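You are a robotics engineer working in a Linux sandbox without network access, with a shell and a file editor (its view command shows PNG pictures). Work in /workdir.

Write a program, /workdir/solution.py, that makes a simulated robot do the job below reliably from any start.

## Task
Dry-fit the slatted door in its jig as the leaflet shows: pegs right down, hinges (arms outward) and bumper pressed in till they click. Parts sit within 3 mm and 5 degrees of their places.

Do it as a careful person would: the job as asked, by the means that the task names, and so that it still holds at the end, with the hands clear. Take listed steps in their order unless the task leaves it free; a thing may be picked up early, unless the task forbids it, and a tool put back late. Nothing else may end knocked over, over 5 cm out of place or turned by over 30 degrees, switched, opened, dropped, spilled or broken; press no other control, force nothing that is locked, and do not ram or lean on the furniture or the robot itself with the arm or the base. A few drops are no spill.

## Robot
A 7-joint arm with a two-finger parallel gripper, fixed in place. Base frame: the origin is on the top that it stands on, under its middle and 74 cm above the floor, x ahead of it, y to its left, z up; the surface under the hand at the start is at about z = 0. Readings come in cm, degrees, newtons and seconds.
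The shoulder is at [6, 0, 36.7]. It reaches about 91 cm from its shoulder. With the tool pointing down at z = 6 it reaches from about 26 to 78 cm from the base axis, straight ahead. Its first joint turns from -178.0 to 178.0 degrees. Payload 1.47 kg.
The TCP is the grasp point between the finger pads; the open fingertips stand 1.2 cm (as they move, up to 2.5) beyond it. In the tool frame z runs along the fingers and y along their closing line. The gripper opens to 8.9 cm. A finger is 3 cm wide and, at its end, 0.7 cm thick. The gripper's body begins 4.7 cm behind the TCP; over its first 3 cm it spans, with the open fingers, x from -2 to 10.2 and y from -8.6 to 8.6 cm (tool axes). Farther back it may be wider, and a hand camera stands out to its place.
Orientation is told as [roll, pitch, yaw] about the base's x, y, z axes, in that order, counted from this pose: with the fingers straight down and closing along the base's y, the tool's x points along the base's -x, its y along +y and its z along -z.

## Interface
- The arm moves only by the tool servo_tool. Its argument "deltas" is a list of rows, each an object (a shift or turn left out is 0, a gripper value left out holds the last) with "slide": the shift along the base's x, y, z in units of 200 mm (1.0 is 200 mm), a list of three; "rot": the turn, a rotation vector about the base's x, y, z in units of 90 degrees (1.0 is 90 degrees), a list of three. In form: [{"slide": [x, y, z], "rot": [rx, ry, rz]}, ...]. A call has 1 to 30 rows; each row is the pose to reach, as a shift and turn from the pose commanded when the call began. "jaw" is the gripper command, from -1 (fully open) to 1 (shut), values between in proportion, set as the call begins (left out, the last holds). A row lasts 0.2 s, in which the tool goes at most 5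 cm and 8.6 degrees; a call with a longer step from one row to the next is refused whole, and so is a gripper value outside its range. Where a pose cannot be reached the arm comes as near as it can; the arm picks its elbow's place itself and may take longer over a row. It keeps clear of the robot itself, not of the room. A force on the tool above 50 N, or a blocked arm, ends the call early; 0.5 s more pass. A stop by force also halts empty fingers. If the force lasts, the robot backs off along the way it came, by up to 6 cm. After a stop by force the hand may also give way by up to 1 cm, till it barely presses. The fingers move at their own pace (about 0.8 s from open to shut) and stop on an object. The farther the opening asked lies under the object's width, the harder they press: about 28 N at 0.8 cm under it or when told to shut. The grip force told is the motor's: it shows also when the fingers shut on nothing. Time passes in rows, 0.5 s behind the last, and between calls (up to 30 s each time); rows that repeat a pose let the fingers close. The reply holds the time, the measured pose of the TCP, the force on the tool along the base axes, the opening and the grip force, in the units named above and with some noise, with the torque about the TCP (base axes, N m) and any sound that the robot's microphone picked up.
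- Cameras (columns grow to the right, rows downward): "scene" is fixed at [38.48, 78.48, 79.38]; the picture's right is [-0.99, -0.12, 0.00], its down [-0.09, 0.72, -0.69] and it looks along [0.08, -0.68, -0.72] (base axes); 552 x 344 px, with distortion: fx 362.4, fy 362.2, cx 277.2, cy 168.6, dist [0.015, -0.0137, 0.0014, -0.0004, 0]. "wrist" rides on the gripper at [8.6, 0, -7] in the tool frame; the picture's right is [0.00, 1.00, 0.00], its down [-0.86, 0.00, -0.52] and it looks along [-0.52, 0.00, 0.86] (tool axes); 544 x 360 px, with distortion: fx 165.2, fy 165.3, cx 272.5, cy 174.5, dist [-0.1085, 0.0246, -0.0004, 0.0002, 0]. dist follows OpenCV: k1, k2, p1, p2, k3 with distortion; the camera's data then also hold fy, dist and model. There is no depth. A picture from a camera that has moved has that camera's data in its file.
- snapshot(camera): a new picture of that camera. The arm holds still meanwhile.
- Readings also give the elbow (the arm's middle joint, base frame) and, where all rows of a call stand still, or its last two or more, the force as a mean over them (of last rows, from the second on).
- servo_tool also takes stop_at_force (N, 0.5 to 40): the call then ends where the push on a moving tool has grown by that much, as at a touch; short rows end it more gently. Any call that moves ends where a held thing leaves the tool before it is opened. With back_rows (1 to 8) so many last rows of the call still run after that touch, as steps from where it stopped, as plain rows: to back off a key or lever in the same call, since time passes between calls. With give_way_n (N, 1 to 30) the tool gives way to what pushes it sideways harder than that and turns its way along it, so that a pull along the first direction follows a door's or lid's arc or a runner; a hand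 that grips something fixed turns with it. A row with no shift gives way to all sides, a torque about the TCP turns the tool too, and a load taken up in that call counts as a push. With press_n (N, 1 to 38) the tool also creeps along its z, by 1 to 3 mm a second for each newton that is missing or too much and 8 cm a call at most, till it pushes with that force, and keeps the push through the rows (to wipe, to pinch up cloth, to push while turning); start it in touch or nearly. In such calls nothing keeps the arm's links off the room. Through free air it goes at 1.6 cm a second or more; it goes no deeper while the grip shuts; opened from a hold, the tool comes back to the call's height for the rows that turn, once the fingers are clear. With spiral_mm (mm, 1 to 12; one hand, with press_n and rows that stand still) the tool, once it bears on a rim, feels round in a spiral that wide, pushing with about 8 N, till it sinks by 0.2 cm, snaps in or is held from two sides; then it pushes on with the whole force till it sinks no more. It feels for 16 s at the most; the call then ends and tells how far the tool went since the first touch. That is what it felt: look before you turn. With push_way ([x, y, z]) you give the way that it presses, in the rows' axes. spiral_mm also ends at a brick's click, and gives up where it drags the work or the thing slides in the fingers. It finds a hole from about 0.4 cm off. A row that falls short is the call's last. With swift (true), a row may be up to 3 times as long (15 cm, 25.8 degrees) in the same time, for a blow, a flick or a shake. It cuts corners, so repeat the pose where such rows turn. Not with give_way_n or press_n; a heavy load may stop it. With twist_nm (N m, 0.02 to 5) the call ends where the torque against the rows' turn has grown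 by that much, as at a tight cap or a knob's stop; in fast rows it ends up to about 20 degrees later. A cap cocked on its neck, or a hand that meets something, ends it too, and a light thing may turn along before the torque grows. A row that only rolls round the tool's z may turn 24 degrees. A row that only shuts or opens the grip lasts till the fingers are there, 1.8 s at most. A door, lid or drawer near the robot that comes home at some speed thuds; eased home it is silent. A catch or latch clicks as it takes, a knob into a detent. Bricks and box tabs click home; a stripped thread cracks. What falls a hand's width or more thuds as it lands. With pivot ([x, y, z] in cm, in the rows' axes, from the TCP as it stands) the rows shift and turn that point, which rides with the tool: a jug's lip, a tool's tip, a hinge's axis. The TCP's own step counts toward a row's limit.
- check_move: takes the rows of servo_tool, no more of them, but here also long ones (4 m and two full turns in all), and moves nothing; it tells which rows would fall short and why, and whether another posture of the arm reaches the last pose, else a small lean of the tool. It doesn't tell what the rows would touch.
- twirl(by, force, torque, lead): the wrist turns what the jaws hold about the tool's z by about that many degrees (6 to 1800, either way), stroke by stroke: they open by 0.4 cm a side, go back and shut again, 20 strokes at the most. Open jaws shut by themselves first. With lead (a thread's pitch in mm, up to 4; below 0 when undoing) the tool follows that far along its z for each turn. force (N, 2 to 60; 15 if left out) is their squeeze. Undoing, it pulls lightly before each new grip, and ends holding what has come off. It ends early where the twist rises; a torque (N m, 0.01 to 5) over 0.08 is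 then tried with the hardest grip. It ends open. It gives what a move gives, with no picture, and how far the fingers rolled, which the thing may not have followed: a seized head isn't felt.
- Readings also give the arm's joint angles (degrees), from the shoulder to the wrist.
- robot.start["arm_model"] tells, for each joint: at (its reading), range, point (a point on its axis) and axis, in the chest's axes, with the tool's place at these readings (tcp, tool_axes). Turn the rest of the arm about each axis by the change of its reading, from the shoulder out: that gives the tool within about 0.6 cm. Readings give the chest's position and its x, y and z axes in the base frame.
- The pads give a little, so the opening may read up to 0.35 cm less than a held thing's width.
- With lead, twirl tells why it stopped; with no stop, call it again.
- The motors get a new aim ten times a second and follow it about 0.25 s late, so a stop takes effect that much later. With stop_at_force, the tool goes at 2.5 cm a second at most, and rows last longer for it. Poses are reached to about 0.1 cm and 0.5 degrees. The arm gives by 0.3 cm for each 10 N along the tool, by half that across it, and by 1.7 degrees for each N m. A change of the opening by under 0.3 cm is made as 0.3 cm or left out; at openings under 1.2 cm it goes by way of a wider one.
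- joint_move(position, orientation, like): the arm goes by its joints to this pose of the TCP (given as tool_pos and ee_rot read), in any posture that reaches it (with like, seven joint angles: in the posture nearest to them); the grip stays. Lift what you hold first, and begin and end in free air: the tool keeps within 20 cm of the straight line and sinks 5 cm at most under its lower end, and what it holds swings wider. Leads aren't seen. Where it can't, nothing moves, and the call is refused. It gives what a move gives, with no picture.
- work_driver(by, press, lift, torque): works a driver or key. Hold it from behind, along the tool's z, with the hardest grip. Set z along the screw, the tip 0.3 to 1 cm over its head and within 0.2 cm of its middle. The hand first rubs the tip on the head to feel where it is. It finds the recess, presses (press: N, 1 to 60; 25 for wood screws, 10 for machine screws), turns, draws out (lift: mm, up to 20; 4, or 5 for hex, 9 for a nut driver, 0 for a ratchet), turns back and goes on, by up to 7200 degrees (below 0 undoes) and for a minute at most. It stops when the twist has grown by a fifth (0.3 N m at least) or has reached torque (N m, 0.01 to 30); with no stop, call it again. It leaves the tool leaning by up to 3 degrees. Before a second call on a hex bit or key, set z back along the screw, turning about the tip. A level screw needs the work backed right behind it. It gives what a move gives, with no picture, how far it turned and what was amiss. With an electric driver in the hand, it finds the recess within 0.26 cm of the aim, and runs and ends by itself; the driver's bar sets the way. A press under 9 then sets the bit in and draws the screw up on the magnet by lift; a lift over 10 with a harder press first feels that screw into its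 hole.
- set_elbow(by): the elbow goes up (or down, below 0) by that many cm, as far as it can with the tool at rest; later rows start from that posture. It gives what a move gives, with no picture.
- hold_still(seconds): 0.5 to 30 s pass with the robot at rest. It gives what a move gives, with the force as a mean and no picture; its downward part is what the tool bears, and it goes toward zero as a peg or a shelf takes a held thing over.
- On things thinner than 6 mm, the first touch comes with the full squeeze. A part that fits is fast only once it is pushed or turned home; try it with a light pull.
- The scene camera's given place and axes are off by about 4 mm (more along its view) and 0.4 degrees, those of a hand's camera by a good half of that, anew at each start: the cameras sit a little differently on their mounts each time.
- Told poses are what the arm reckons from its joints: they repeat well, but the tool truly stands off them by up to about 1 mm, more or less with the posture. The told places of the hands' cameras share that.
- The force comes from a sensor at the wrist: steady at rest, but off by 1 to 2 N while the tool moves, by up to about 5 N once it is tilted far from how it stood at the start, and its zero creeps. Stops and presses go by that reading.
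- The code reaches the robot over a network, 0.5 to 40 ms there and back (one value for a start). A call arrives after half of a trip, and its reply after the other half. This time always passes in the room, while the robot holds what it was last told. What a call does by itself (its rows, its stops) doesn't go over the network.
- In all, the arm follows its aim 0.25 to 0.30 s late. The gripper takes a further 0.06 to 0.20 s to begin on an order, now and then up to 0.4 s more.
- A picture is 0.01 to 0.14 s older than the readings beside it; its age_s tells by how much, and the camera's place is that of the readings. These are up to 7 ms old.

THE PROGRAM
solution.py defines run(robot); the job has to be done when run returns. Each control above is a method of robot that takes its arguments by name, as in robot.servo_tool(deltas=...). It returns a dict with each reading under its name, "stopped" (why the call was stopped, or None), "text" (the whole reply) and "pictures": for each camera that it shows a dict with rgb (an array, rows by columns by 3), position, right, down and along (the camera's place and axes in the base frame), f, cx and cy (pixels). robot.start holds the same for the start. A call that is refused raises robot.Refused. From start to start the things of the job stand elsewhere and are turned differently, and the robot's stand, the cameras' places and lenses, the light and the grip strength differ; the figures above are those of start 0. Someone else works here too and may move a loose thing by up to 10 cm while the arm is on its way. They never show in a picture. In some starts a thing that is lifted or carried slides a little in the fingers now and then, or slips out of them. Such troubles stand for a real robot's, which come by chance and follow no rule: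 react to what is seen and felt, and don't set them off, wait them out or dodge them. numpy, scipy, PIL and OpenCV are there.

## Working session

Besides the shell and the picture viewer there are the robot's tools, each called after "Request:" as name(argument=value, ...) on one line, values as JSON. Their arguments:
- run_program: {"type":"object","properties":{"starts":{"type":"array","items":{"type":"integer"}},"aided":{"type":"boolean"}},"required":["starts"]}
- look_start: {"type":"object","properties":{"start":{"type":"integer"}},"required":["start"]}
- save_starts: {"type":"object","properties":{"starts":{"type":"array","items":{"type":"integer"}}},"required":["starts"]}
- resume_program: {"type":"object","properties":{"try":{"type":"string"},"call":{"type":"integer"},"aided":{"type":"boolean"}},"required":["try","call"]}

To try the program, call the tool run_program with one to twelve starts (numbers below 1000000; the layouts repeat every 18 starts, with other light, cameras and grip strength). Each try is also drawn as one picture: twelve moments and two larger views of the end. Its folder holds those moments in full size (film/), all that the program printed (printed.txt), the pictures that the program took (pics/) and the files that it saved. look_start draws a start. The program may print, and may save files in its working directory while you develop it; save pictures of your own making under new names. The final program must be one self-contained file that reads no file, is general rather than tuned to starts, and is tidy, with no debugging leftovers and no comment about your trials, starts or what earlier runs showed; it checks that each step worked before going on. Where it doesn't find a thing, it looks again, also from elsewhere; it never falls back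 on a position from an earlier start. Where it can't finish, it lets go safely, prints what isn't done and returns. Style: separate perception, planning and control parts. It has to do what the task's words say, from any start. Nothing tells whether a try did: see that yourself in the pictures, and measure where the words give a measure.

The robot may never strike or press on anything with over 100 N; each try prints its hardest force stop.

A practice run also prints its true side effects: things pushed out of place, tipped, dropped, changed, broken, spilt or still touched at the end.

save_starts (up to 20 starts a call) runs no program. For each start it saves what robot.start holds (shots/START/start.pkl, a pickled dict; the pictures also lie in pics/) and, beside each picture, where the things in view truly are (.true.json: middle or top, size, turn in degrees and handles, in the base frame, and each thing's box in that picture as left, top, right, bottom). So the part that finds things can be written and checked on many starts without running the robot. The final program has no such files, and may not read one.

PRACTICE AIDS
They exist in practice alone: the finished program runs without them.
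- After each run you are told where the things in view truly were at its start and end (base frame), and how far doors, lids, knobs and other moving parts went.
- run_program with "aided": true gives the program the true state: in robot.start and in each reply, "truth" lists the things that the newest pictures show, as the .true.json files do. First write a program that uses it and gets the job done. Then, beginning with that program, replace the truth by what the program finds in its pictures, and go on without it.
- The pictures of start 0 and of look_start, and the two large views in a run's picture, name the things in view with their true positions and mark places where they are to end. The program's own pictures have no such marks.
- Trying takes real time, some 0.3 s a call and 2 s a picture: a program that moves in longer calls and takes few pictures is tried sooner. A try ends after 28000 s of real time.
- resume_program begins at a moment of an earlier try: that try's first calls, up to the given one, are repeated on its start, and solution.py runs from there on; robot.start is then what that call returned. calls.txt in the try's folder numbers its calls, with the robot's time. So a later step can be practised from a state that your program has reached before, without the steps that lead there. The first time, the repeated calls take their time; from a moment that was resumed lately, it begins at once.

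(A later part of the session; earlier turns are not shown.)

```bash
cd /workdir; cat src/30_bench.py
```

```text
# ======================================================================================
# Perception: the kinds of parts, their seats in the jig, and what is on the bench
# ======================================================================================

# Stretches of the bench in the jig's frame: x0, x1, y0, y1.
FRAME_SIDE, SLAT_SIDE, JIG_TOP = (-60, -14, -20, 18), (14, 56, -24, 19), (-14, 14, -24, 20)


def resting(shape, attitude):
    """The shape in this attitude on the ground, with its middle over the origin."""
    x, y, _ = apply(attitude, shape.middle)
    return shift(-x, -y, -apply(attitude, shape.cloud)[:, 2].min()) @ attitude


def lying(shape, roll, middle):
    """The shape on its side, rolled about its z axis, with its middle as low as it gets."""
    poses = (resting(shape, turn(Y, tilt) @ turn(Z, roll)) for tilt in range(72, 109, 3))
    return min(poses, key=lambda pose: apply(pose, middle)[2])


class Kind:
    """A kind of part. It is sought in its sockets on the slat board, then in its rests, spun in steps;
    a sighting counts from the score trust on. entry is how far above its seat it may first touch."""

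    def __init__(self, name, shape, count, home, rests, spin, trust, entry, sockets=()):
        self.name, self.shape, self.count, self.home = name, shape, count, home
        self.rests = [resting(shape, rest) for rest in rests]
        self.beds = [rest for rest in self.rests[1:] if 70 < lean(rest[:3, 2]) < 92]
        self.leanings = [resting(shape, turn(Y, tip) @ rest) for rest in self.rests[1:] for tip in either_way(22)]
        self.spin, self.trust, self.entry, self.sockets = spin, trust, entry, sockets
        self.is_small = bool(sockets)


HINGE_STILES = Kind("hinge stile", HINGE_STILE, 1, FRAME_SIDE, [UPRIGHT], 2, 0.38, 0.62)
BUMPER_STILES = Kind("bumper stile", BUMPER_STILE, 1, FRAME_SIDE, [UPRIGHT], 2, 0.38, 0.62)
RAILS = Kind("rail", RAIL, 2, FRAME_SIDE, [UPRIGHT], 2, 0.4, 0.9)
SLATS = Kind("slat", SLAT, 5, SLAT_SIDE, [UPRIGHT, turn(X, 90)], 3, 0.42, 1.2)
PEGS = Kind("peg", PEG, 4, SLAT_SIDE, [UPRIGHT, turn(Y, 90)], 12, 0.28, 1.8,
            [shift(x, -4.5, 3.0) for x in (-10, -6, -2, 2)])
HINGES = Kind("hinge", HINGE, 2, SLAT_SIDE,
              [UPRIGHT] + [lying(HINGE, roll, (-0.2, 0, 1.8)) for roll in range(0, 360, 30)], 10, 0.36, 0.95,
              [shift(x, -11.5, 2.5) for x in (-7.5, 1.5)])
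BUMPERS = Kind("bumper", BUMPER, 1, SLAT_SIDE, [turn(Y, tilt) for tilt in (0, 63, 90, 180)], 20, 0.3, 0.9,
               [shift(9, -11.5, 2.5)])
KINDS = (HINGE_STILES, BUMPER_STILES, RAILS, SLATS, PEGS, HINGES, BUMPERS)
LOOKALIKES = {HINGE_STILES: BUMPER_STILE, BUMPER_STILES: HINGE_STILE}


class Part(Body):
    """A part as last seen. A vague one has been seen from too far to tell how it lies;
    a perched one has been felt to lie too high in its seat."""

    def __init__(self, kind, pose):
        super().__init__(kind.shape, pose)
        self.kind, self.score, self.seat = kind, 0.0, None
        self.is_level = self.is_vague = self.is_perched = False

    @property
    def middle(self):
        return apply(self.pose, self.shape.middle)

    @property
    def is_on_edge(self):
        return self.kind is SLATS and abs(self.pose[2, 1]) > 0.87

    @property
    def is_on_table(self):
        return self.middle[2] < self.kind.rests[0][2, 3] + 0.4


class Seat:
    """Where a part belongs in the jig. It follows its bearers: (seat, spot in the jig's frame)."""

    def __init__(self, kind, drawn, bearers=()):
        self.kind, self.drawn, self.bearers = kind, drawn, bearers
        self.part, self.clicked = None, False

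    @property
    def is_open(self):
        return not self.part and all(seat.part for seat, _ in self.bearers)

    def pose(self, jig):
        step = np.zeros(6)
        if self.bearers and all(seat.part for seat, _ in self.bearers):
            drawn = np.array([spot for _, spot in self.bearers], float)
            truly = np.array([apply(inverse(jig.pose) @ seat.part.pose @ inverse(seat.drawn), spot)
                              for seat, spot in self.bearers])
            step[:2] = (truly - drawn).mean(0)[:2]
            if not self.kind.shape.is_round:
                step[5] = np.radians(wrap(heading(truly[1] - truly[0]) - heading(drawn[1] - drawn[0])))
        return jig.pose @ moved(self.drawn, step)

    def holds(self, part, jig):
        """Whether the part, as last seen, sits here. A small one may still stand proud."""
        pose = self.pose(jig)
        if not self.kind.is_small:
            return part.shape.apart(part.pose, pose) < 0.4 and not part.is_perched
        spun = abs(np.degrees(difference(part.pose, pose)[5]))
        return part.shape.apart(part.pose, pose) < 0.7 and (part.shape.is_round or spun < 3.5)

    def book(self, part, jig):
        pose = self.pose(jig)
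        twin = min(part.shape.twins, key=lambda twin: gap(part.pose @ twin, pose)[1])
        part.pose, part.seat, self.part = pose if self.kind.is_small else part.pose @ twin, self, part

    def clear(self):
        self.part.seat = self.part = None


def leaflet_steps():
    """The seats in the leaflet's order."""
    left = Seat(HINGE_STILES, shift(-9.5, 0, 2.9))
    right = Seat(BUMPER_STILES, shift(9.5, 0, 2.9) @ HALF_TURN)
    rails = {y: Seat(RAILS, shift(0, y, 2.9), [(left, (-9.5, y, 2.9)), (right, (9.5, y, 2.9))])
             for y in (13.75, -13.75)}
    pegs = [Seat(PEGS, shift(x, y, 3.8), [(stile, (x, y, 2.9)), (rails[y], (x, y, 3.8))])
            for y in rails for x, stile in ((-9.5, left), (9.5, right))]
    slats = [Seat(SLATS, shift(0, y, 3.18), [(left, (-7.5, y, 3.8)), (right, (7.5, y, 3.8))]) for y in SLAT_ROWS]
    hinges = [Seat(HINGES, shift(-10.2, y, 3.8), [(left, (-10.2, y + end, 3.8)) for end in (-1, 1)])
              for y in (7.8, -7.8)]
    bumper = Seat(BUMPERS, shift(10.1, 0, 3.8), [(right, (10.1, 0, 3.8))])
    return [left, right, *rails.values(), *pegs, *slats, *hinges, bumper]


class Bench:
    """The jig, the boards and the parts, as last seen. origin is where the jig stood at first."""

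    def __init__(self):
        self.stand, self.jig, self.boards, self.parts = Body(ROBOT_STAND, np.eye(4)), None, [], []
        self.seats, self.origin, self.jig_in_doubt = leaflet_steps(), None, False

    @property
    def fixtures(self):
        return [self.jig, *self.boards]

    @property
    def bodies(self):
        return [self.stand, *self.fixtures, *self.parts]

    @property
    def door(self):
        """The wooden parts that are in their seats."""
        return [part for part in self.parts if part.seat and not part.kind.is_small]

    @property
    def landmarks(self):
        """What stands still and shows sharp edges."""
        return [body for body in self.fixtures if body.shape is not FRAME_BOARD] + self.door

    def sockets(self, kind):
        """The poses at which something holds a part of the kind: on the slat board, and in the jig."""
        return ([board.pose @ socket for board in self.boards if board.shape is SLAT_BOARD for socket in kind.sockets]
                + [seat.pose(self.jig) for seat in self.seats if seat.kind is kind and seat.is_open])

    def at(self, x, y, z=0.0):
        return apply(self.jig.pose, (x, y, z))

    def around(self, point, reach):
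        """The stretch of the bench within reach of a point."""
        x, y, _ = apply(inverse(self.jig.pose), point)
        return x - reach, x + reach, y - reach, y + reach

    def loose(self, kind):
        return [part for part in self.parts if part.kind is kind and not part.seat]

    def missing(self, kind):
        return kind.count - sum(part.kind is kind for part in self.parts)

    def room(self, points, but=()):
        """How far each point stays from the table, the leaflet (it leans back behind the jig) and all else."""
        x, y, z = apply(inverse(self.origin), points).T
        result = np.minimum(z, np.max([(21.8 - y) * 0.866 + z * 0.5, z - 27, -39 - x], axis=0))
        middle = points.mean(0)
        reach = np.linalg.norm(points - middle, axis=1).max() + 3
        for body in self.bodies:
            if body not in but and body.distance(middle[None], 0)[0] < reach:
                result = np.minimum(result, body.distance(points))
        return result

    def ground(self, spots):
        """The height of what a part would lie on, at these spots in the jig's frame."""
        points = apply(self.jig.pose, np.c_[spots.reshape(-1, 2), np.zeros(spots.size // 2)])
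        heights = np.zeros(len(points))
        for height in (1.2, 2.0, 2.55, 3.8):
            for body in self.fixtures + [part for part in self.parts if part.seat]:
                heights[body.distance(points + (height - 0.3) * Z, 0) < 0] = height
        return heights.reshape(spots.shape[:-1])

    def masks(self, views):
        """For each view, the pixels that the known things do not explain. Something may lie on the door."""
        whole = [part for part in self.parts if part not in self.door]
        return [view.clear(whole, self.fixtures + self.door) for view in views]

    def rate(self, part, views, masks=None):
        """How well the views bear the part out at its pose, from 0 to 1."""
        others = [body for body in self.bodies if body is not part]
        borne = support(part, views, others, masks)
        if part.kind in LOOKALIKES and support(Body(LOOKALIKES[part.kind], part.pose), views, others, masks) > borne:
            return 0.0
        if part.kind is BUMPERS and borne > 0.2:
            borne *= (stands_out(part, views, others) / 0.75) ** 2
        if not part.kind.is_small and borne > 0.2 and self.jig.distance(part.middle[None])[0] < 3:
            behind = [body for body in (self.jig, *self.door) if body is not part]
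            borne *= min(1.0, 1.25 * (1 - shows_through(part, views, behind, others)))
        return borne * np.sqrt(colour_match(part, views, others))

    def is_hidden(self, part, view):
        """Whether a small part lies mostly behind other things, so that the view tells little of it."""
        others = [body for body in self.bodies if body is not part]
        return part.kind.is_small and view.sees(apply(part.pose, part.shape.cloud), others).mean() < 0.45

    def rests_soundly(self, part):
        """Whether the part lies before the leaflet's stand, and neither floats nor sticks in something."""
        room = self.room(apply(part.pose, part.shape.cloud), [part])
        return apply(inverse(self.origin), part.middle)[1] < 19 and room.min() < 0.5 and np.mean(room < -0.3) < 0.1

    def level(self, part, views):
        """Sets the part squarely on what is under it, in one of its rests, if the views fit that as well."""
        part.pose = max((part.pose @ twin for twin in part.shape.twins), key=lambda pose: round(pose[2, 2], 3))
        local, others = inverse(self.jig.pose) @ part.pose, [body for body in self.bodies if body is not part]
        tilt, (x, y, _) = lean(local[:3, 2]), apply(local, part.shape.middle)
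        floor, poses = self.ground(apply(local, part.shape.cloud)[:, :2]).max(), []
        if tilt < 20:
            holes = [inverse(self.jig.pose) @ pose for pose in self.sockets(part.kind)]
            heights = [hole[2, 3] for hole in holes if np.linalg.norm(hole[:3, 3] - local[:3, 3]) < 0.7]
            poses = [frame(local[:3, 0], Z, (*local[:2, 3], [*heights, floor + part.kind.rests[0][2, 3]][0]))]
        elif part.shape.is_round:
            poses = [shift(x, y, floor) @ turn(Z, heading(local[:3, 2])) @ rest for rest in part.kind.rests
                     if abs(lean(rest[:3, 2]) - tilt) < 17]
        best, part.is_level = 0.86 * support(part, views, others), False
        for pose in poses:
            trial = Part(part.kind, self.jig.pose @ pose)
            if abs(trial.middle[2] - part.middle[2]) < (0.6 if tilt < 20 else 0.35):
                fit(trial, views, FLAT, (3, 2), others)
                borne = support(trial, views, others)
                if borne > best:
                    best, part.pose, part.is_level = borne, trial.pose, True

    def perch(self, part, height, views):
        """Finds out which side of a bar has caught on something, given how far that holds its middle up."""
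        def trial(tilt):
            part.pose = felt @ tilt
            fit(part, views, spread(0.3, 0.08, 1, 2), (4, 3, 2), self.bodies)
            log('  perch %.2f' % self.rate(part, views), ps(inverse(felt) @ part.pose))  #dev
            return self.rate(part, views), part.pose

        felt, slopes = raised(part.pose, height - 0.1), np.degrees(np.arctan(height / part.shape.high))
        tilts = [turn(axis, angle) for axis, slope in zip((Y, X), slopes) for angle in either_way(0, slope)]
        part.score, part.pose = max(map(trial, tilts), key=lambda found: found[0])
        snap('perch', views, [part], self)  #dev

    def refit(self, part, views, belief=spread(0.3, 0.3, 5, 5)):
        """Follows a known part into new views. Returns whether they show it."""
        before = part.pose
        fit(part, views, FLAT if part.is_level else belief, (4, 3, 2), self.bodies)
        part.score = self.rate(part, views)
        if part.score < 0.9 * part.kind.trust:
            part.pose = before
        return part.pose is not before

    def jig_support(self, views):
        """How well the views bear out the jig together with the door in it."""
        bodies = [self.jig, *self.door]
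        weights = [sum(len(view.outline(body, self.bodies)[0]) for view in views) + 1e-3 for body in bodies]
        return np.average([support(body, views, self.bodies) for body in bodies], weights=weights)

    def follow_jig(self, views):
        """Sets the jig, and the parts in it, to where the views show it."""
        def put(pose):
            carry([self.jig, *(part for part in self.parts if part.seat)], pose)

        def settle(pose):
            put(pose)
            fit(self.jig, views, spread(1.5, 1e-4, 1e-4, 4), (5, 3, 2), self.bodies,
                [part for part in self.parts if part.seat])
            return self.jig_support(views), self.jig.pose

        before = self.jig.pose
        trials = [settle(before)]
        if trials[0][0] < 0.42:
            jig = find_fixture(JIG, views, before, (-12, 12, -12, 12), np.arange(-30, 31, 2))
            trials += [settle(jig.pose)] if jig else []
        _, pose = max(trials, key=lambda trial: trial[0])
        log('review', [round(float(t[0]), 2) for t in trials], ps(inverse(self.origin) @ pose), '%.2f' % JIG.apart(pose, before))  #dev
        put(pose if JIG.apart(pose, before) > 0.18 else before)
        for view in views:
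            register(view, self.landmarks, self.bodies)
        for part in self.door:
            fit(part, views, spread(0.03, 0.01, 0.02, 0.2), (3, 2), self.bodies)
        for seat in self.seats:
            if seat.part and seat.kind.is_small:
                seat.part.pose = seat.pose(self.jig)
        self.jig_in_doubt = False

    def candidates(self, kind, views, limits, count, close=False, leaning=False):
        """The likeliest parts of a kind in a stretch, besides the known ones; best first.
        Close up they may be several poses of one thing."""
        def apart(pose, other):
            if close:
                return shape.apart(pose, other) > min(2.5, 0.5 * shape.radius)
            return np.linalg.norm(apply(pose, shape.middle) - apply(other, shape.middle)) > min(3, shape.radius)

        shape = kind.shape
        chart = Chart(views, self.masks(views), self.jig.pose, limits, 0.1 + 0.6 * shape.step, shape.radius)
        spins = np.arange(0, 180 if len(shape.twins) > 1 else 360, kind.spin)
        found = []
        rests, overhang = (kind.leanings, 0.75) if leaning else (kind.rests, 0.3)
        for _, pose in chart.search(shape, rests, spins, count, apart, self.ground, overhang):
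            part = Part(kind, pose)
            fit(part, views, spread(1, 0.5, 10, 10), (4, 3, 2), self.bodies)
            if self.rests_soundly(part):
                part.score, part.is_vague = self.rate(part, views, chart.masks), kind.is_small and not close
                found.append(part)
        return sorted(found, key=lambda part: -part.score)

    def polish(self, part, views):
        """Fits a part afresh from poses around its own, for as long as that improves it."""
        about, masks = shift(*part.shape.middle), self.masks(views)
        if part.shape.is_round:
            nudges = [turn(axis, angle) for axis in (X, Y) for angle in either_way(20, 90)]
            nudges += [turn(X, 180), shift(z=0.3), shift(z=-0.3)]
        else:
            nudges = [turn(axis, angle) for axis, size in ((X, 8), (Y, 8), (Z, 12), (Z, 24)) for angle in (size, -size)]
        nudges = [about @ nudge @ inverse(about) for nudge in nudges]
        for _ in range(4):
            trials = [Part(part.kind, part.pose @ nudge) for nudge in [UPRIGHT, *nudges]]
            for trial in trials:
                fit(trial, views, spread(1, 1, 20, 20), (6, 4, 3, 2), self.bodies)
                trial.score = self.rate(trial, views, masks) * self.rests_soundly(trial)
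            best = max(trials, key=lambda trial: trial.score)
            if best.score < part.score + 0.01:
                return
            part.pose, part.score = best.pose, best.score

    def in_sockets(self, kind, views):
        """The parts of a kind that the views show standing in their sockets."""
        found = []
        for socket in self.sockets(kind):
            part = Part(kind, socket)
            if all(np.linalg.norm(other.middle - part.middle) > 1 for other in self.parts):
                fit(part, views, spread(0.08, 0.02, 0.03, 5), (3, 2), self.bodies)
                part.score = self.rate(part, views)
                found.append(part)
        return found

    def best_near(self, kind, views, point, reach):
        """The likeliest poses of a part of the kind that close views show around a point; best first.
        A small part that does not show in any of its rests may lean on something."""
        found = [part for part in self.in_sockets(kind, views) if np.linalg.norm(part.middle - point) < reach]
        limits, close = self.around(point, reach), reach < 6
        for leaning in (False, True) if kind.is_small and reach < 5 else (False,):
            more = self.candidates(kind, views, limits, 16 if kind.is_small else 6, close, leaning)
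            found += more
            if all(part.score < 1.6 * kind.trust for part in found):
                for part in more[:3]:
                    self.polish(part, views)
            if any(part.score > 1.2 * kind.trust for part in found):
                break
        return sorted(found, key=lambda part: -part.score)

    def adopt(self, found, views, share=1.0):
        """Takes in, while any are missing, the found parts that score this share of their trust."""
        new = []
        for part in found:
            alone = all(other.distance(apply(part.pose, part.shape.cloud)).min() > -0.25
                        and np.linalg.norm(other.middle - part.middle) > 0.8 for other in self.parts if not other.seat)
            if self.missing(part.kind) and part.score > share * part.kind.trust and alone:
                self.level(part, views)
                self.parts.append(part)
                new.append(part)
        return new

    def adopt_neighbours(self, part, views):
        """Takes in the missing small parts that close views of a part show beside it."""
        for kind in KINDS:
            if kind.is_small and self.missing(kind):
                self.adopt(self.best_near(kind, views, part.middle, 5.9)[:1], views, 1.15)
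```

```bash
cd /workdir; cat src/70_job.py
```

```text
# ======================================================================================
# Control: handling the parts
# ======================================================================================

# The ways in which a part may have slid between the pads.
SLIDES = [shift(x, 0, z) @ turn(Y, pitch)
          for x in either_way(0, 0.4) for z in (0, 0.35) for pitch in either_way(0, 6, 12)]
LONG_SLIDES = [shift(x) for x in either_way(*np.arange(0.8, 6, 0.4))]

# The steps, along the pads and across them, by which a peg's foot searches for its hole.
PEG_STEPS = [(0, 0), (0, 0), (0.14, 0), (-0.14, 0), (0, 0.14), (0, -0.14), (0.28, 0), (-0.28, 0),
             *itertools.product((0.15, -0.15), repeat=2)]


class Hand:
    """Picks parts up, sets them down, and fits them into their seats."""

    def __init__(self, arm, bench, planner, scout):
        self.arm, self.bench, self.planner, self.scout = arm, bench, planner, scout
        self.part = self.grasp = self.held = self.source = None
        self.drift, self.heard = np.eye(4), 0

    def _reckoned(self, tool):
        """The pose to tell the arm so that the tool truly gets there."""
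        return inverse(self.drift) @ tool

    def pick(self, move):
        """Takes the part after a last look at it."""
        arm, part, grasp = self.arm, move.part, move.grasp
        part.pose = move.stance
        self.planner.misses.append((grasp, part.place))
        self.scout.travel(backed(part.pose @ grasp.entry, 5))
        arm.grip(grasp.opening + 1.5 * part.kind.is_small)
        view = self.scout.view()
        plausible = part.is_perched or self.bench.refit(part, [view]) or self.bench.is_hidden(part, view)
        log('last look', part.kind.name, '%.2f' % part.score, 'moved %.2f %.1f' % gap(part.pose, move.stance))  #dev
        snap('last', [view], [part], self.bench)  #dev
        if not plausible or part.shape.apart(part.pose, move.stance) > 0.6:
            raise Astray(part)
        self.drift = view.drift
        self.bench.jig_in_doubt |= part.is_perched
        entry = self._reckoned(part.pose @ grasp.entry)
        if part.kind.is_small:
            arm.grip(grasp.opening)
        if arm.feel(entry, 7, 0.3):
            self._give_up(part)
        arm.trim(entry)
        if part.kind is PEGS and lean(part.pose[:3, 2]) > 45:
            arm.feel(raised(arm.aim, -0.35), 3, 0.1)
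        arm.grip(0)
        log('gripped %.2f of %.2f' % (arm.opening, grasp.width), arm.force, 'off %.2f %.2f' % gap(arm.pose, entry))  #dev
        squarely = part.shape.is_round or part.is_level and gap(grasp.entry @ grasp.held, UPRIGHT)[1] < 5
        askew = 0 if squarely else 0.5 * (grasp.opening - grasp.width)
        if not -0.45 < arm.opening - grasp.width < 0.32 + askew:
            arm.grip(grasp.opening)
            self._give_up(part)
        self.planner.misses.pop()
        self.part, self.grasp, self.source, self.heard = part, grasp, part.pose, len(arm.sounds)
        self.held = shift(*(inverse(arm.pose) @ entry)[:3, 3] * (1, 0, 1)) @ grasp.held
        part.pose = self.drift @ arm.pose @ self.held
        arm.line(raised(arm.aim, part.kind.entry + 0.7), 0.6)
        self._still_holding()

    def _give_up(self, part):
        self.arm.line(backed(self.arm.aim, 5))
        raise Astray(part)

    @property
    def is_holding(self):
        return bool(self.part) and self.arm.opening > self.grasp.width - 0.6

    def _still_holding(self):
        self.part.pose = self.drift @ self.arm.pose @ self.held
        if not self.is_holding:
            raise Setback(f"the {self.part.kind.name} slipped out")

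    def measure(self, wary=False):
        """Looks how the part sits in the fingers, and where the hand truly is. Returns the view.
        If the part does not show where it should, or if wary, it may have slid.
        A bar's ends are easily taken for those of the seat behind them, so it is seen before two backgrounds."""
        def trial(held):
            part.pose = tool @ held
            fit(part, views, belief, (6, 3, 2), self.bench.bodies)
            return support(part, views, self.bench.bodies), inverse(tool) @ part.pose

        part, start, views = self.part, self.arm.aim, []
        for stop in (start,) if part.kind.is_small else (raised(start @ shift(0.8), 0.6), start):
            self.arm.line(stop)
            views.append(self.scout.view())
        self.drift = views[-1].drift
        tool = self.drift @ self.arm.pose
        views[0].drift = tool @ inverse(views[0].tool)
        axes = block_diag(tool[:3, :3], tool[:3, :3])
        belief = axes @ np.diag(1 / np.array([0.08, 0.05, 0.05, *np.radians([0.4, 1.0, 0.4])]) ** 2) @ axes.T
        borne, held = trial(self.held)
        if wary or borne < 1.25 * part.kind.trust and part.kind is not PEGS:
            pads = shift(z=finger_reach(self.grasp.width) - 0.5)
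            slides = SLIDES if part.kind.is_small else SLIDES + LONG_SLIDES
            best, slid = max((trial(pads @ slide @ inverse(pads) @ self.held) for slide in slides), key=lambda t: t[0])
            log('  slid? %.2f %.2f' % (borne, best), ps(slid @ inverse(self.held)))  #dev
            if best > max(1.3 * borne, 1.1 * part.kind.trust):
                borne, held = best, slid
        part.pose, part.score = tool @ held, borne
        log('in hand %.2f' % borne, ps(held @ inverse(self.held)), 'drift %.2f %.2f' % gap(tool, self.arm.pose), 'jig %.2f' % self.bench.jig_support(views[-1:]))  #dev
        snap('held', views, [part], self.bench)  #dev
        self.held = held
        return views[-1]

    def carry(self, target, height):
        """Brings the part to that height over the target."""
        self.part.pose = self.arm.aim @ self.held
        self.scout.travel(raised(target @ inverse(self.held), height), self.part)
        self._still_holding()

    def let_go(self):
        arm, part = self.arm, self.part
        part.pose = self.drift @ arm.pose @ self.held
        arm.grip(self.grasp.opening)
        self.part = None
        arm.line(backed(arm.aim, 2), 0.5)
        arm.line(backed(arm.aim, 3))

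    def lower(self, target, force=5):
        """Lowers the part onto the target. Returns how far above it the part has touched."""
        arm, goal = self.arm, self._reckoned(target @ inverse(self.held))
        height = arm.pose[2, 3] - goal[2, 3]
        arm.line(raised(goal, height - 0.3), 0.5)
        arm.trim(raised(goal, height - 0.3))
        arm.feel(raised(arm.aim, -height - 0.2), force, 0.12)
        self._still_holding()
        log('  lowered', bool(arm.stopped), ps(inverse(arm.pose) @ goal), arm.force, arm.reply['torque'])  #dev
        return arm.pose[2, 3] - goal[2, 3]

    def place(self, target, entry=0.0):
        """Brings the part to the target, feeling for the way in from the height entry, and lets go of it.
        Returns whether it did; if the part does not go in, it stays in the hand."""
        arm, part = self.arm, self.part
        play = 0.4 if part.kind.is_small else 0.25
        self.carry(target, entry + 0.9)
        for attempt, width in enumerate((2.5, 4, 6)):
            view = self.measure(wary=attempt > 0)
            if entry and (part.score < 0.15 or self.bench.jig_support([view]) < 0.2):
                break
            above = self.lower(target, 8 if entry else 4)
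            if entry and play < above < entry + 1.2:
                above -= arm.press(10, spiral_mm=width)
                self.bench.jig_in_doubt = True
                log('  spiral %.2f' % above, arm.force, str(arm.stopped)[:50])  #dev
                self._still_holding()
            if above < max(play, 0.6 * entry * part.kind.is_small) or not entry:
                self.let_go()
                return True
            arm.line(raised(arm.aim, max(entry + 0.9 - above, 0.8)), 0.5)
        return False

    def plug(self, target):
        """Does for a peg what place does for the other parts. A peg turns in the fingers if it is rubbed on the rail,
        so it is gauged over the plain wood beside its hole, and the hole is found by light touches."""
        arm, gripped, jig = self.arm, self.held, self.bench.jig.pose
        aside = shift(*-2.3 * np.sign((inverse(jig) @ target)[0, 3]) * jig[:3, 0])
        self.carry(target, PEGS.entry + 0.9)
        for step in PEG_STEPS:
            arm.line(aside @ arm.aim, 1.5)
            view = self.scout.view()
            self._still_holding()
            if self.bench.jig_support([view]) < 0.2:
                break
            self.drift, self.held = view.drift, gauge_peg(view, gripped)
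            self.part.pose = self.drift @ arm.pose @ self.held  #dev
            log('in hand 0.00', ps(inverse(gripped) @ self.held), 'drift %.2f %.2f' % gap(self.drift @ arm.pose, arm.pose), np.sign(gripped[0, 0]), step)  #dev
            snap('held', [view], [self.part], self.bench)  #dev
            above = self.lower(target @ shift(*step), 8)
            if above < PEGS.entry - 0.4:
                self.let_go()
                return True
            if abs(above - PEGS.entry) > 0.2:
                gripped = gripped @ shift(z=PEGS.entry - above)
            arm.line(raised(arm.aim, 1), 0.5)
        return False

    def put_back(self):
        """Frees the hand. What it still holds goes back to where it came from, or else straight down."""
        if self.is_holding:
            with contextlib.suppress(Setback):
                self.place(self.source)
        if self.is_holding:
            self.arm.feel(raised(self.arm.aim, -self.arm.aim[2, 3]), 5, 0.5)
        if self.part:
            self.let_go()

    def _touch(self, part, seat):
        """Sets the shut fingertips on the part's top. Returns how high the tool would be were the part home."""
        arm, pose = self.arm, seat.pose(self.bench.jig)
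        tool = self.planner.prod(apply(pose, (-0.1 * (part.kind is HINGES), 0, part.shape.high[2])), arm.aim, part)
        if tool is None:
            raise Setback(f"the {part.kind.name} cannot be pressed")
        tool = self._reckoned(tool)
        if gap(arm.aim, tool)[0] > 9 or gap(arm.aim, tool)[1] > 20:
            self.scout.travel(raised(tool, 3))
        arm.grip(0)
        arm.line(raised(tool, part.kind.entry + 0.5))
        if not arm.feel(raised(tool, -0.5), 4, 0.15):
            self._give_up(part)
        log('  top at %.2f' % (arm.pose[2, 3] - tool[2, 3]), part.kind.name, '%.0f' % lean(-tool[:3, 2]))  #dev
        return tool[2, 3]

    def feel_height(self, part, seat):
        """How far above its seat a wooden part lies. Leaning fingertips meet it with a corner."""
        home, pose = self._touch(part, seat), self.arm.pose
        self.arm.line(raised(self.arm.aim, 3))
        return pose[2, 3] - home - 1.5 * abs(pose[2, 0]) - 0.7 * abs(pose[2, 1])

    def press_in(self, part, seat):
        """Pushes a peg right down, and a hinge or the bumper in till it clicks. Returns whether it is home."""
        arm, home = self.arm, self._touch(part, seat)
        height = arm.pose[2, 3] - home
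        if part.kind is PEGS and height < PEGS.entry - 0.3:
            height = arm.push(10 if height < 0.2 else 25) - home
        elif height < 0.6:
            for force in (45, 48.5):
                seat.clicked = self._has_clicked(seat)
                if not seat.clicked:
                    arm.push(force)
        arm.line(raised(arm.aim, 3))
        seat.clicked = self._has_clicked(seat)
        return height < 0.3 if part.kind is PEGS else height < 0.6 and seat.clicked

    def _has_clicked(self, seat):
        """Whether the seat's part has clicked home, going by what was heard since the last pick."""
        sounds, self.heard = [sound for sound in self.arm.sounds[self.heard:] if sound != "thud"], len(self.arm.sounds)
        return sounds[-1] != "pop" if sounds else seat.clicked

    def rake_out(self, part):
        """Pushes a small part that the fingers cannot get around into the open."""
        arm, plan = self.arm, self.planner.rake(part)
        if not plan:
            raise Astray(part, "cannot be taken as it lies")
        tool, way = plan
        self.scout.travel(raised(tool, 5))
        arm.grip(0)
        tool = inverse(self.scout.view().drift) @ tool
        arm.line(raised(tool, 3))
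        if arm.feel(tool, 4, 0.2):
            arm.line(raised(arm.aim, 0.15))
        if arm.pose[2, 3] < tool[2, 3] + 0.5:
            arm.feel(shift(*way) @ arm.aim, 8, 0.4)
            part.pose = shift(*(arm.pose - tool)[:2, 3] - 0.7 * unit(way)[:2]) @ part.pose
        log('raked', ps(arm.pose), ps(tool), way, arm.force, arm.stopped)  #dev
        arm.line(raised(arm.aim, 5))

    def drag(self, part):
        """Draws a wooden part that cannot be taken where it lies along under the shut fingertips."""
        arm, plan = self.arm, self.planner.drag(part)
        if not plan:
            raise Setback(f"the {part.kind.name} cannot be reached")
        tool, way = plan
        self.scout.travel(backed(tool, 5))
        arm.grip(0)
        arm.line(raised(tool, 1))
        if arm.feel(raised(tool, -0.7), 4, 0.1):
            start = arm.pose
            arm.line(shift(*way) @ arm.aim, 0.8, press_n=6, push_way=[0, 0, -1])
            log('dragged', ps(arm.pose), ps(start), arm.force, arm.stopped)  #dev
            arm.aim = arm.pose
            part.pose = shift(*(arm.pose - start)[:2, 3]) @ part.pose
        arm.line(raised(arm.aim, 4))


class Astray(Setback):
    """A setback after which a part has to be looked for again."""

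    def __init__(self, part, trouble="is not as it was seen"):
        super().__init__(f"the {part.kind.name} {trouble}")
        self.part = part


# ======================================================================================
# The job
# ======================================================================================

class Job:
    def __init__(self, robot):
        self.arm, self.bench = Arm(robot), Bench()
        self.planner = Planner(self.arm.kinematics, self.bench)
        self.scout = Scout(self.arm, self.bench, self.planner)
        self.hand = Hand(self.arm, self.bench, self.planner, self.scout)

    def sees_home(self, part, seat):
        """Looks at the part, from a second side if need be. Returns whether it sits in the seat."""
        bench, views = self.bench, [self.scout.view()]
        for _ in range(2):
            part.is_level = part.is_perched = False
            shown = bench.refit(part, views, spread(0.3, 0.15, 1.5, 2))
            if shown:
                bench.level(part, views)
            snap('check', views, [part], self.bench)  #dev
            log('  home?', part.kind.name, '%.2f' % part.score, part.is_level, ps(inverse(seat.pose(bench.jig)) @ part.pose), '%.2f' % part.shape.apart(part.pose, seat.pose(bench.jig)))  #dev
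            if shown and seat.holds(part, bench.jig) and (part.is_level or part.kind.is_small) or len(views) > 1:
                break
            views += self.scout.look(part.middle, 14, views)
        if not shown:
            raise Astray(part)
        return seat.holds(part, bench.jig)

    def finish(self, part, seat):
        """Makes sure by sight and by touch that a part in its seat is home, and books it there."""
        if not part.shape.is_round and not self.sees_home(part, seat):
            self.bench.jig_in_doubt = True
            return
        if not part.kind.is_small:
            height = self.hand.feel_height(part, seat)
            if height > 0.27:
                return self.study_perch(part, height)
        elif not self.hand.press_in(part, seat):
            raise Astray(part)
        seat.book(part, self.bench.jig)
        log('DONE', self.bench.seats.index(seat), part.kind.name, self.arm.reply['time'])  #dev
        snap('done', [], [], self.bench)  #dev

    def study_perch(self, part, height):
        """Finds out how a bar lies that is too high in its seat. A slat on edge in its notches is taken right out."""
        part.is_level, part.is_perched = False, True
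        if part.kind is SLATS and 0.8 < height < 1.15:
            part.pose = frame(part.pose[:3, 0], Z, part.place + 0.3 * Z)
            self.make_handy(part)
        else:
            views = self.scout.look(part.middle, 14)
            self.bench.perch(part, height, views + self.scout.look(part.middle, 14, views))

    def fit(self, move, seat):
        """Takes a part to its seat. If it does not go in, it is put back, and the seat is looked at."""
        hand, kind = self.hand, seat.kind
        log('MOVE', kind.name, '%.2f' % move.cost, ps(inverse(self.bench.jig.pose) @ move.stance @ move.grasp.entry))  #dev
        hand.pick(move)
        seat.clicked = False
        if hand.plug(move.target) if kind is PEGS else hand.place(move.target, kind.entry):
            move.part.pose = move.target
            return self.finish(move.part, seat)
        hand.put_back()
        self.scout.review()
        if self.bench.missing(kind):
            self.scout.inspect(kind, move.target[:3, 3], 3)
        raise Astray(move.part)

    def make_handy(self, part):
        """Brings a part that cannot be taken to its seat as it lies into a better position."""
        hand, planner, move = self.hand, self.planner, None
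        if part.kind.is_small:
            spots = planner.free_spots(part)
            move = planner.stand_up(part, spots) or planner.lay_out(part, spots)
        elif part.is_on_table or part.is_perched or part.is_on_edge:
            self.scout.find_board(FRAME_BOARD, self.scout.tour(FRAME_SIDE))
            move = (planner.tip_over if part.is_on_edge else planner.fetch)(part, planner.free_spots(part))
        if move:
            log('TURN', part.kind.name, '%.2f' % move.cost, ps(inverse(self.bench.jig.pose) @ move.stance @ move.grasp.entry), ps(inverse(self.bench.jig.pose) @ move.target @ inverse(move.grasp.held)))  #dev
            hand.pick(move)
            hand.place(move.target)
        elif part.kind.is_small:
            hand.rake_out(part)
        else:
            hand.drag(part)
        self.scout.find_again(part)

    def advance(self, seat):
        """Does the next thing that filling the seat takes. A bar that lies loose on the jig is dealt with first."""
        bench = self.bench
        if bench.jig_in_doubt:
            self.scout.review()
        if not bench.loose(seat.kind):
            self.scout.search(seat.kind)
        goal = seat.pose(bench.jig)[:3, 3]
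        parts = sorted(bench.loose(seat.kind), key=lambda part: np.linalg.norm(part.place - goal))
        if seat.holds(parts[0], bench.jig):
            return self.finish(parts[0], seat)
        in_the_way = not seat.kind.is_small and bench.jig.distance(parts[0].middle[None])[0] < 3
        for part in parts[:1] if in_the_way else parts:
            if part.is_vague:
                return self.scout.find_again(part)
            move = self.planner.into_seat(part, seat)
            if move:
                return self.fit(move, seat)
        self.make_handy(parts[0])

    def recover(self, setback, thoroughly):
        """Frees the hand, and looks for the part that went astray, or for everything."""
        part = getattr(setback, "part", None) or self.hand.part
        self.hand.put_back()
        with contextlib.suppress(Setback):
            if thoroughly:
                self.scout.survey_again()
            elif part in self.bench.parts and not self.scout.find_again(part):
                self.scout.search(part.kind)

    def fill(self, seat):
        """Works at the seat till it is filled, within a limit to the steps and to the setbacks."""
        steps = setbacks = 0
        while not seat.part:
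            steps += 1
            if steps > 26 or setbacks > 12:
                raise Setback(f"a {seat.kind.name} could not be fitted")
            try:
                self.advance(seat)
            except Setback as setback:
                log('SETBACK', setback)  #dev
                setbacks += 1
                self.recover(setback, setbacks % 4 == 0)

    def door_is_whole(self):
        """Looks the door over. A part that no longer shows in its seat counts as loose again."""
        bench, views = self.bench, self.scout.review()
        log('door', ' '.join('%.2f' % (bench.rate(s.part, views) / s.kind.trust) for s in bench.seats if s.part))  #dev
        for seat in bench.seats:
            if not seat.part: continue  #dev
            part, closer = seat.part, []
            if bench.rate(part, views) < 0.7 * seat.kind.trust:
                for _ in range(2):
                    closer += self.scout.look(part.middle, 13, closer)
                log('doubt', bench.seats.index(seat), bench.rate(part, closer))  #dev
                if bench.rate(part, closer) < 0.7 * seat.kind.trust:
                    seat.clear()
                    self.scout.find_again(part)
        if SKIP: return True  #dev
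        return all(seat.part for seat in bench.seats)

    def assemble(self):
        for attempt in range(3):
            with contextlib.suppress(Setback if attempt < 2 else ()):
                self.scout.survey()
                break
        for _ in range(3):
            for seat in self.bench.seats:
                if self.bench.seats.index(seat) in SKIP: continue  #dev
                self.fill(seat)
            if self.door_is_whole():
                return
        raise Setback("a part does not stay in its seat")

    def run(self):
        try:
            self.assemble()
            print("Done: the door is dry-fitted.")
        except Setback as trouble:
            undone = ", ".join(seat.kind.name for seat in self.bench.seats if not seat.part)
            print(f"Stopped, since {trouble}. Not done: {undone or 'the last check'}.")
        with contextlib.suppress(Setback):
            self.hand.put_back()
            self.arm.line(raised(self.arm.aim, max(0, 20 - self.arm.aim[2, 3])))


def run(robot):
    Job(robot).run()
```

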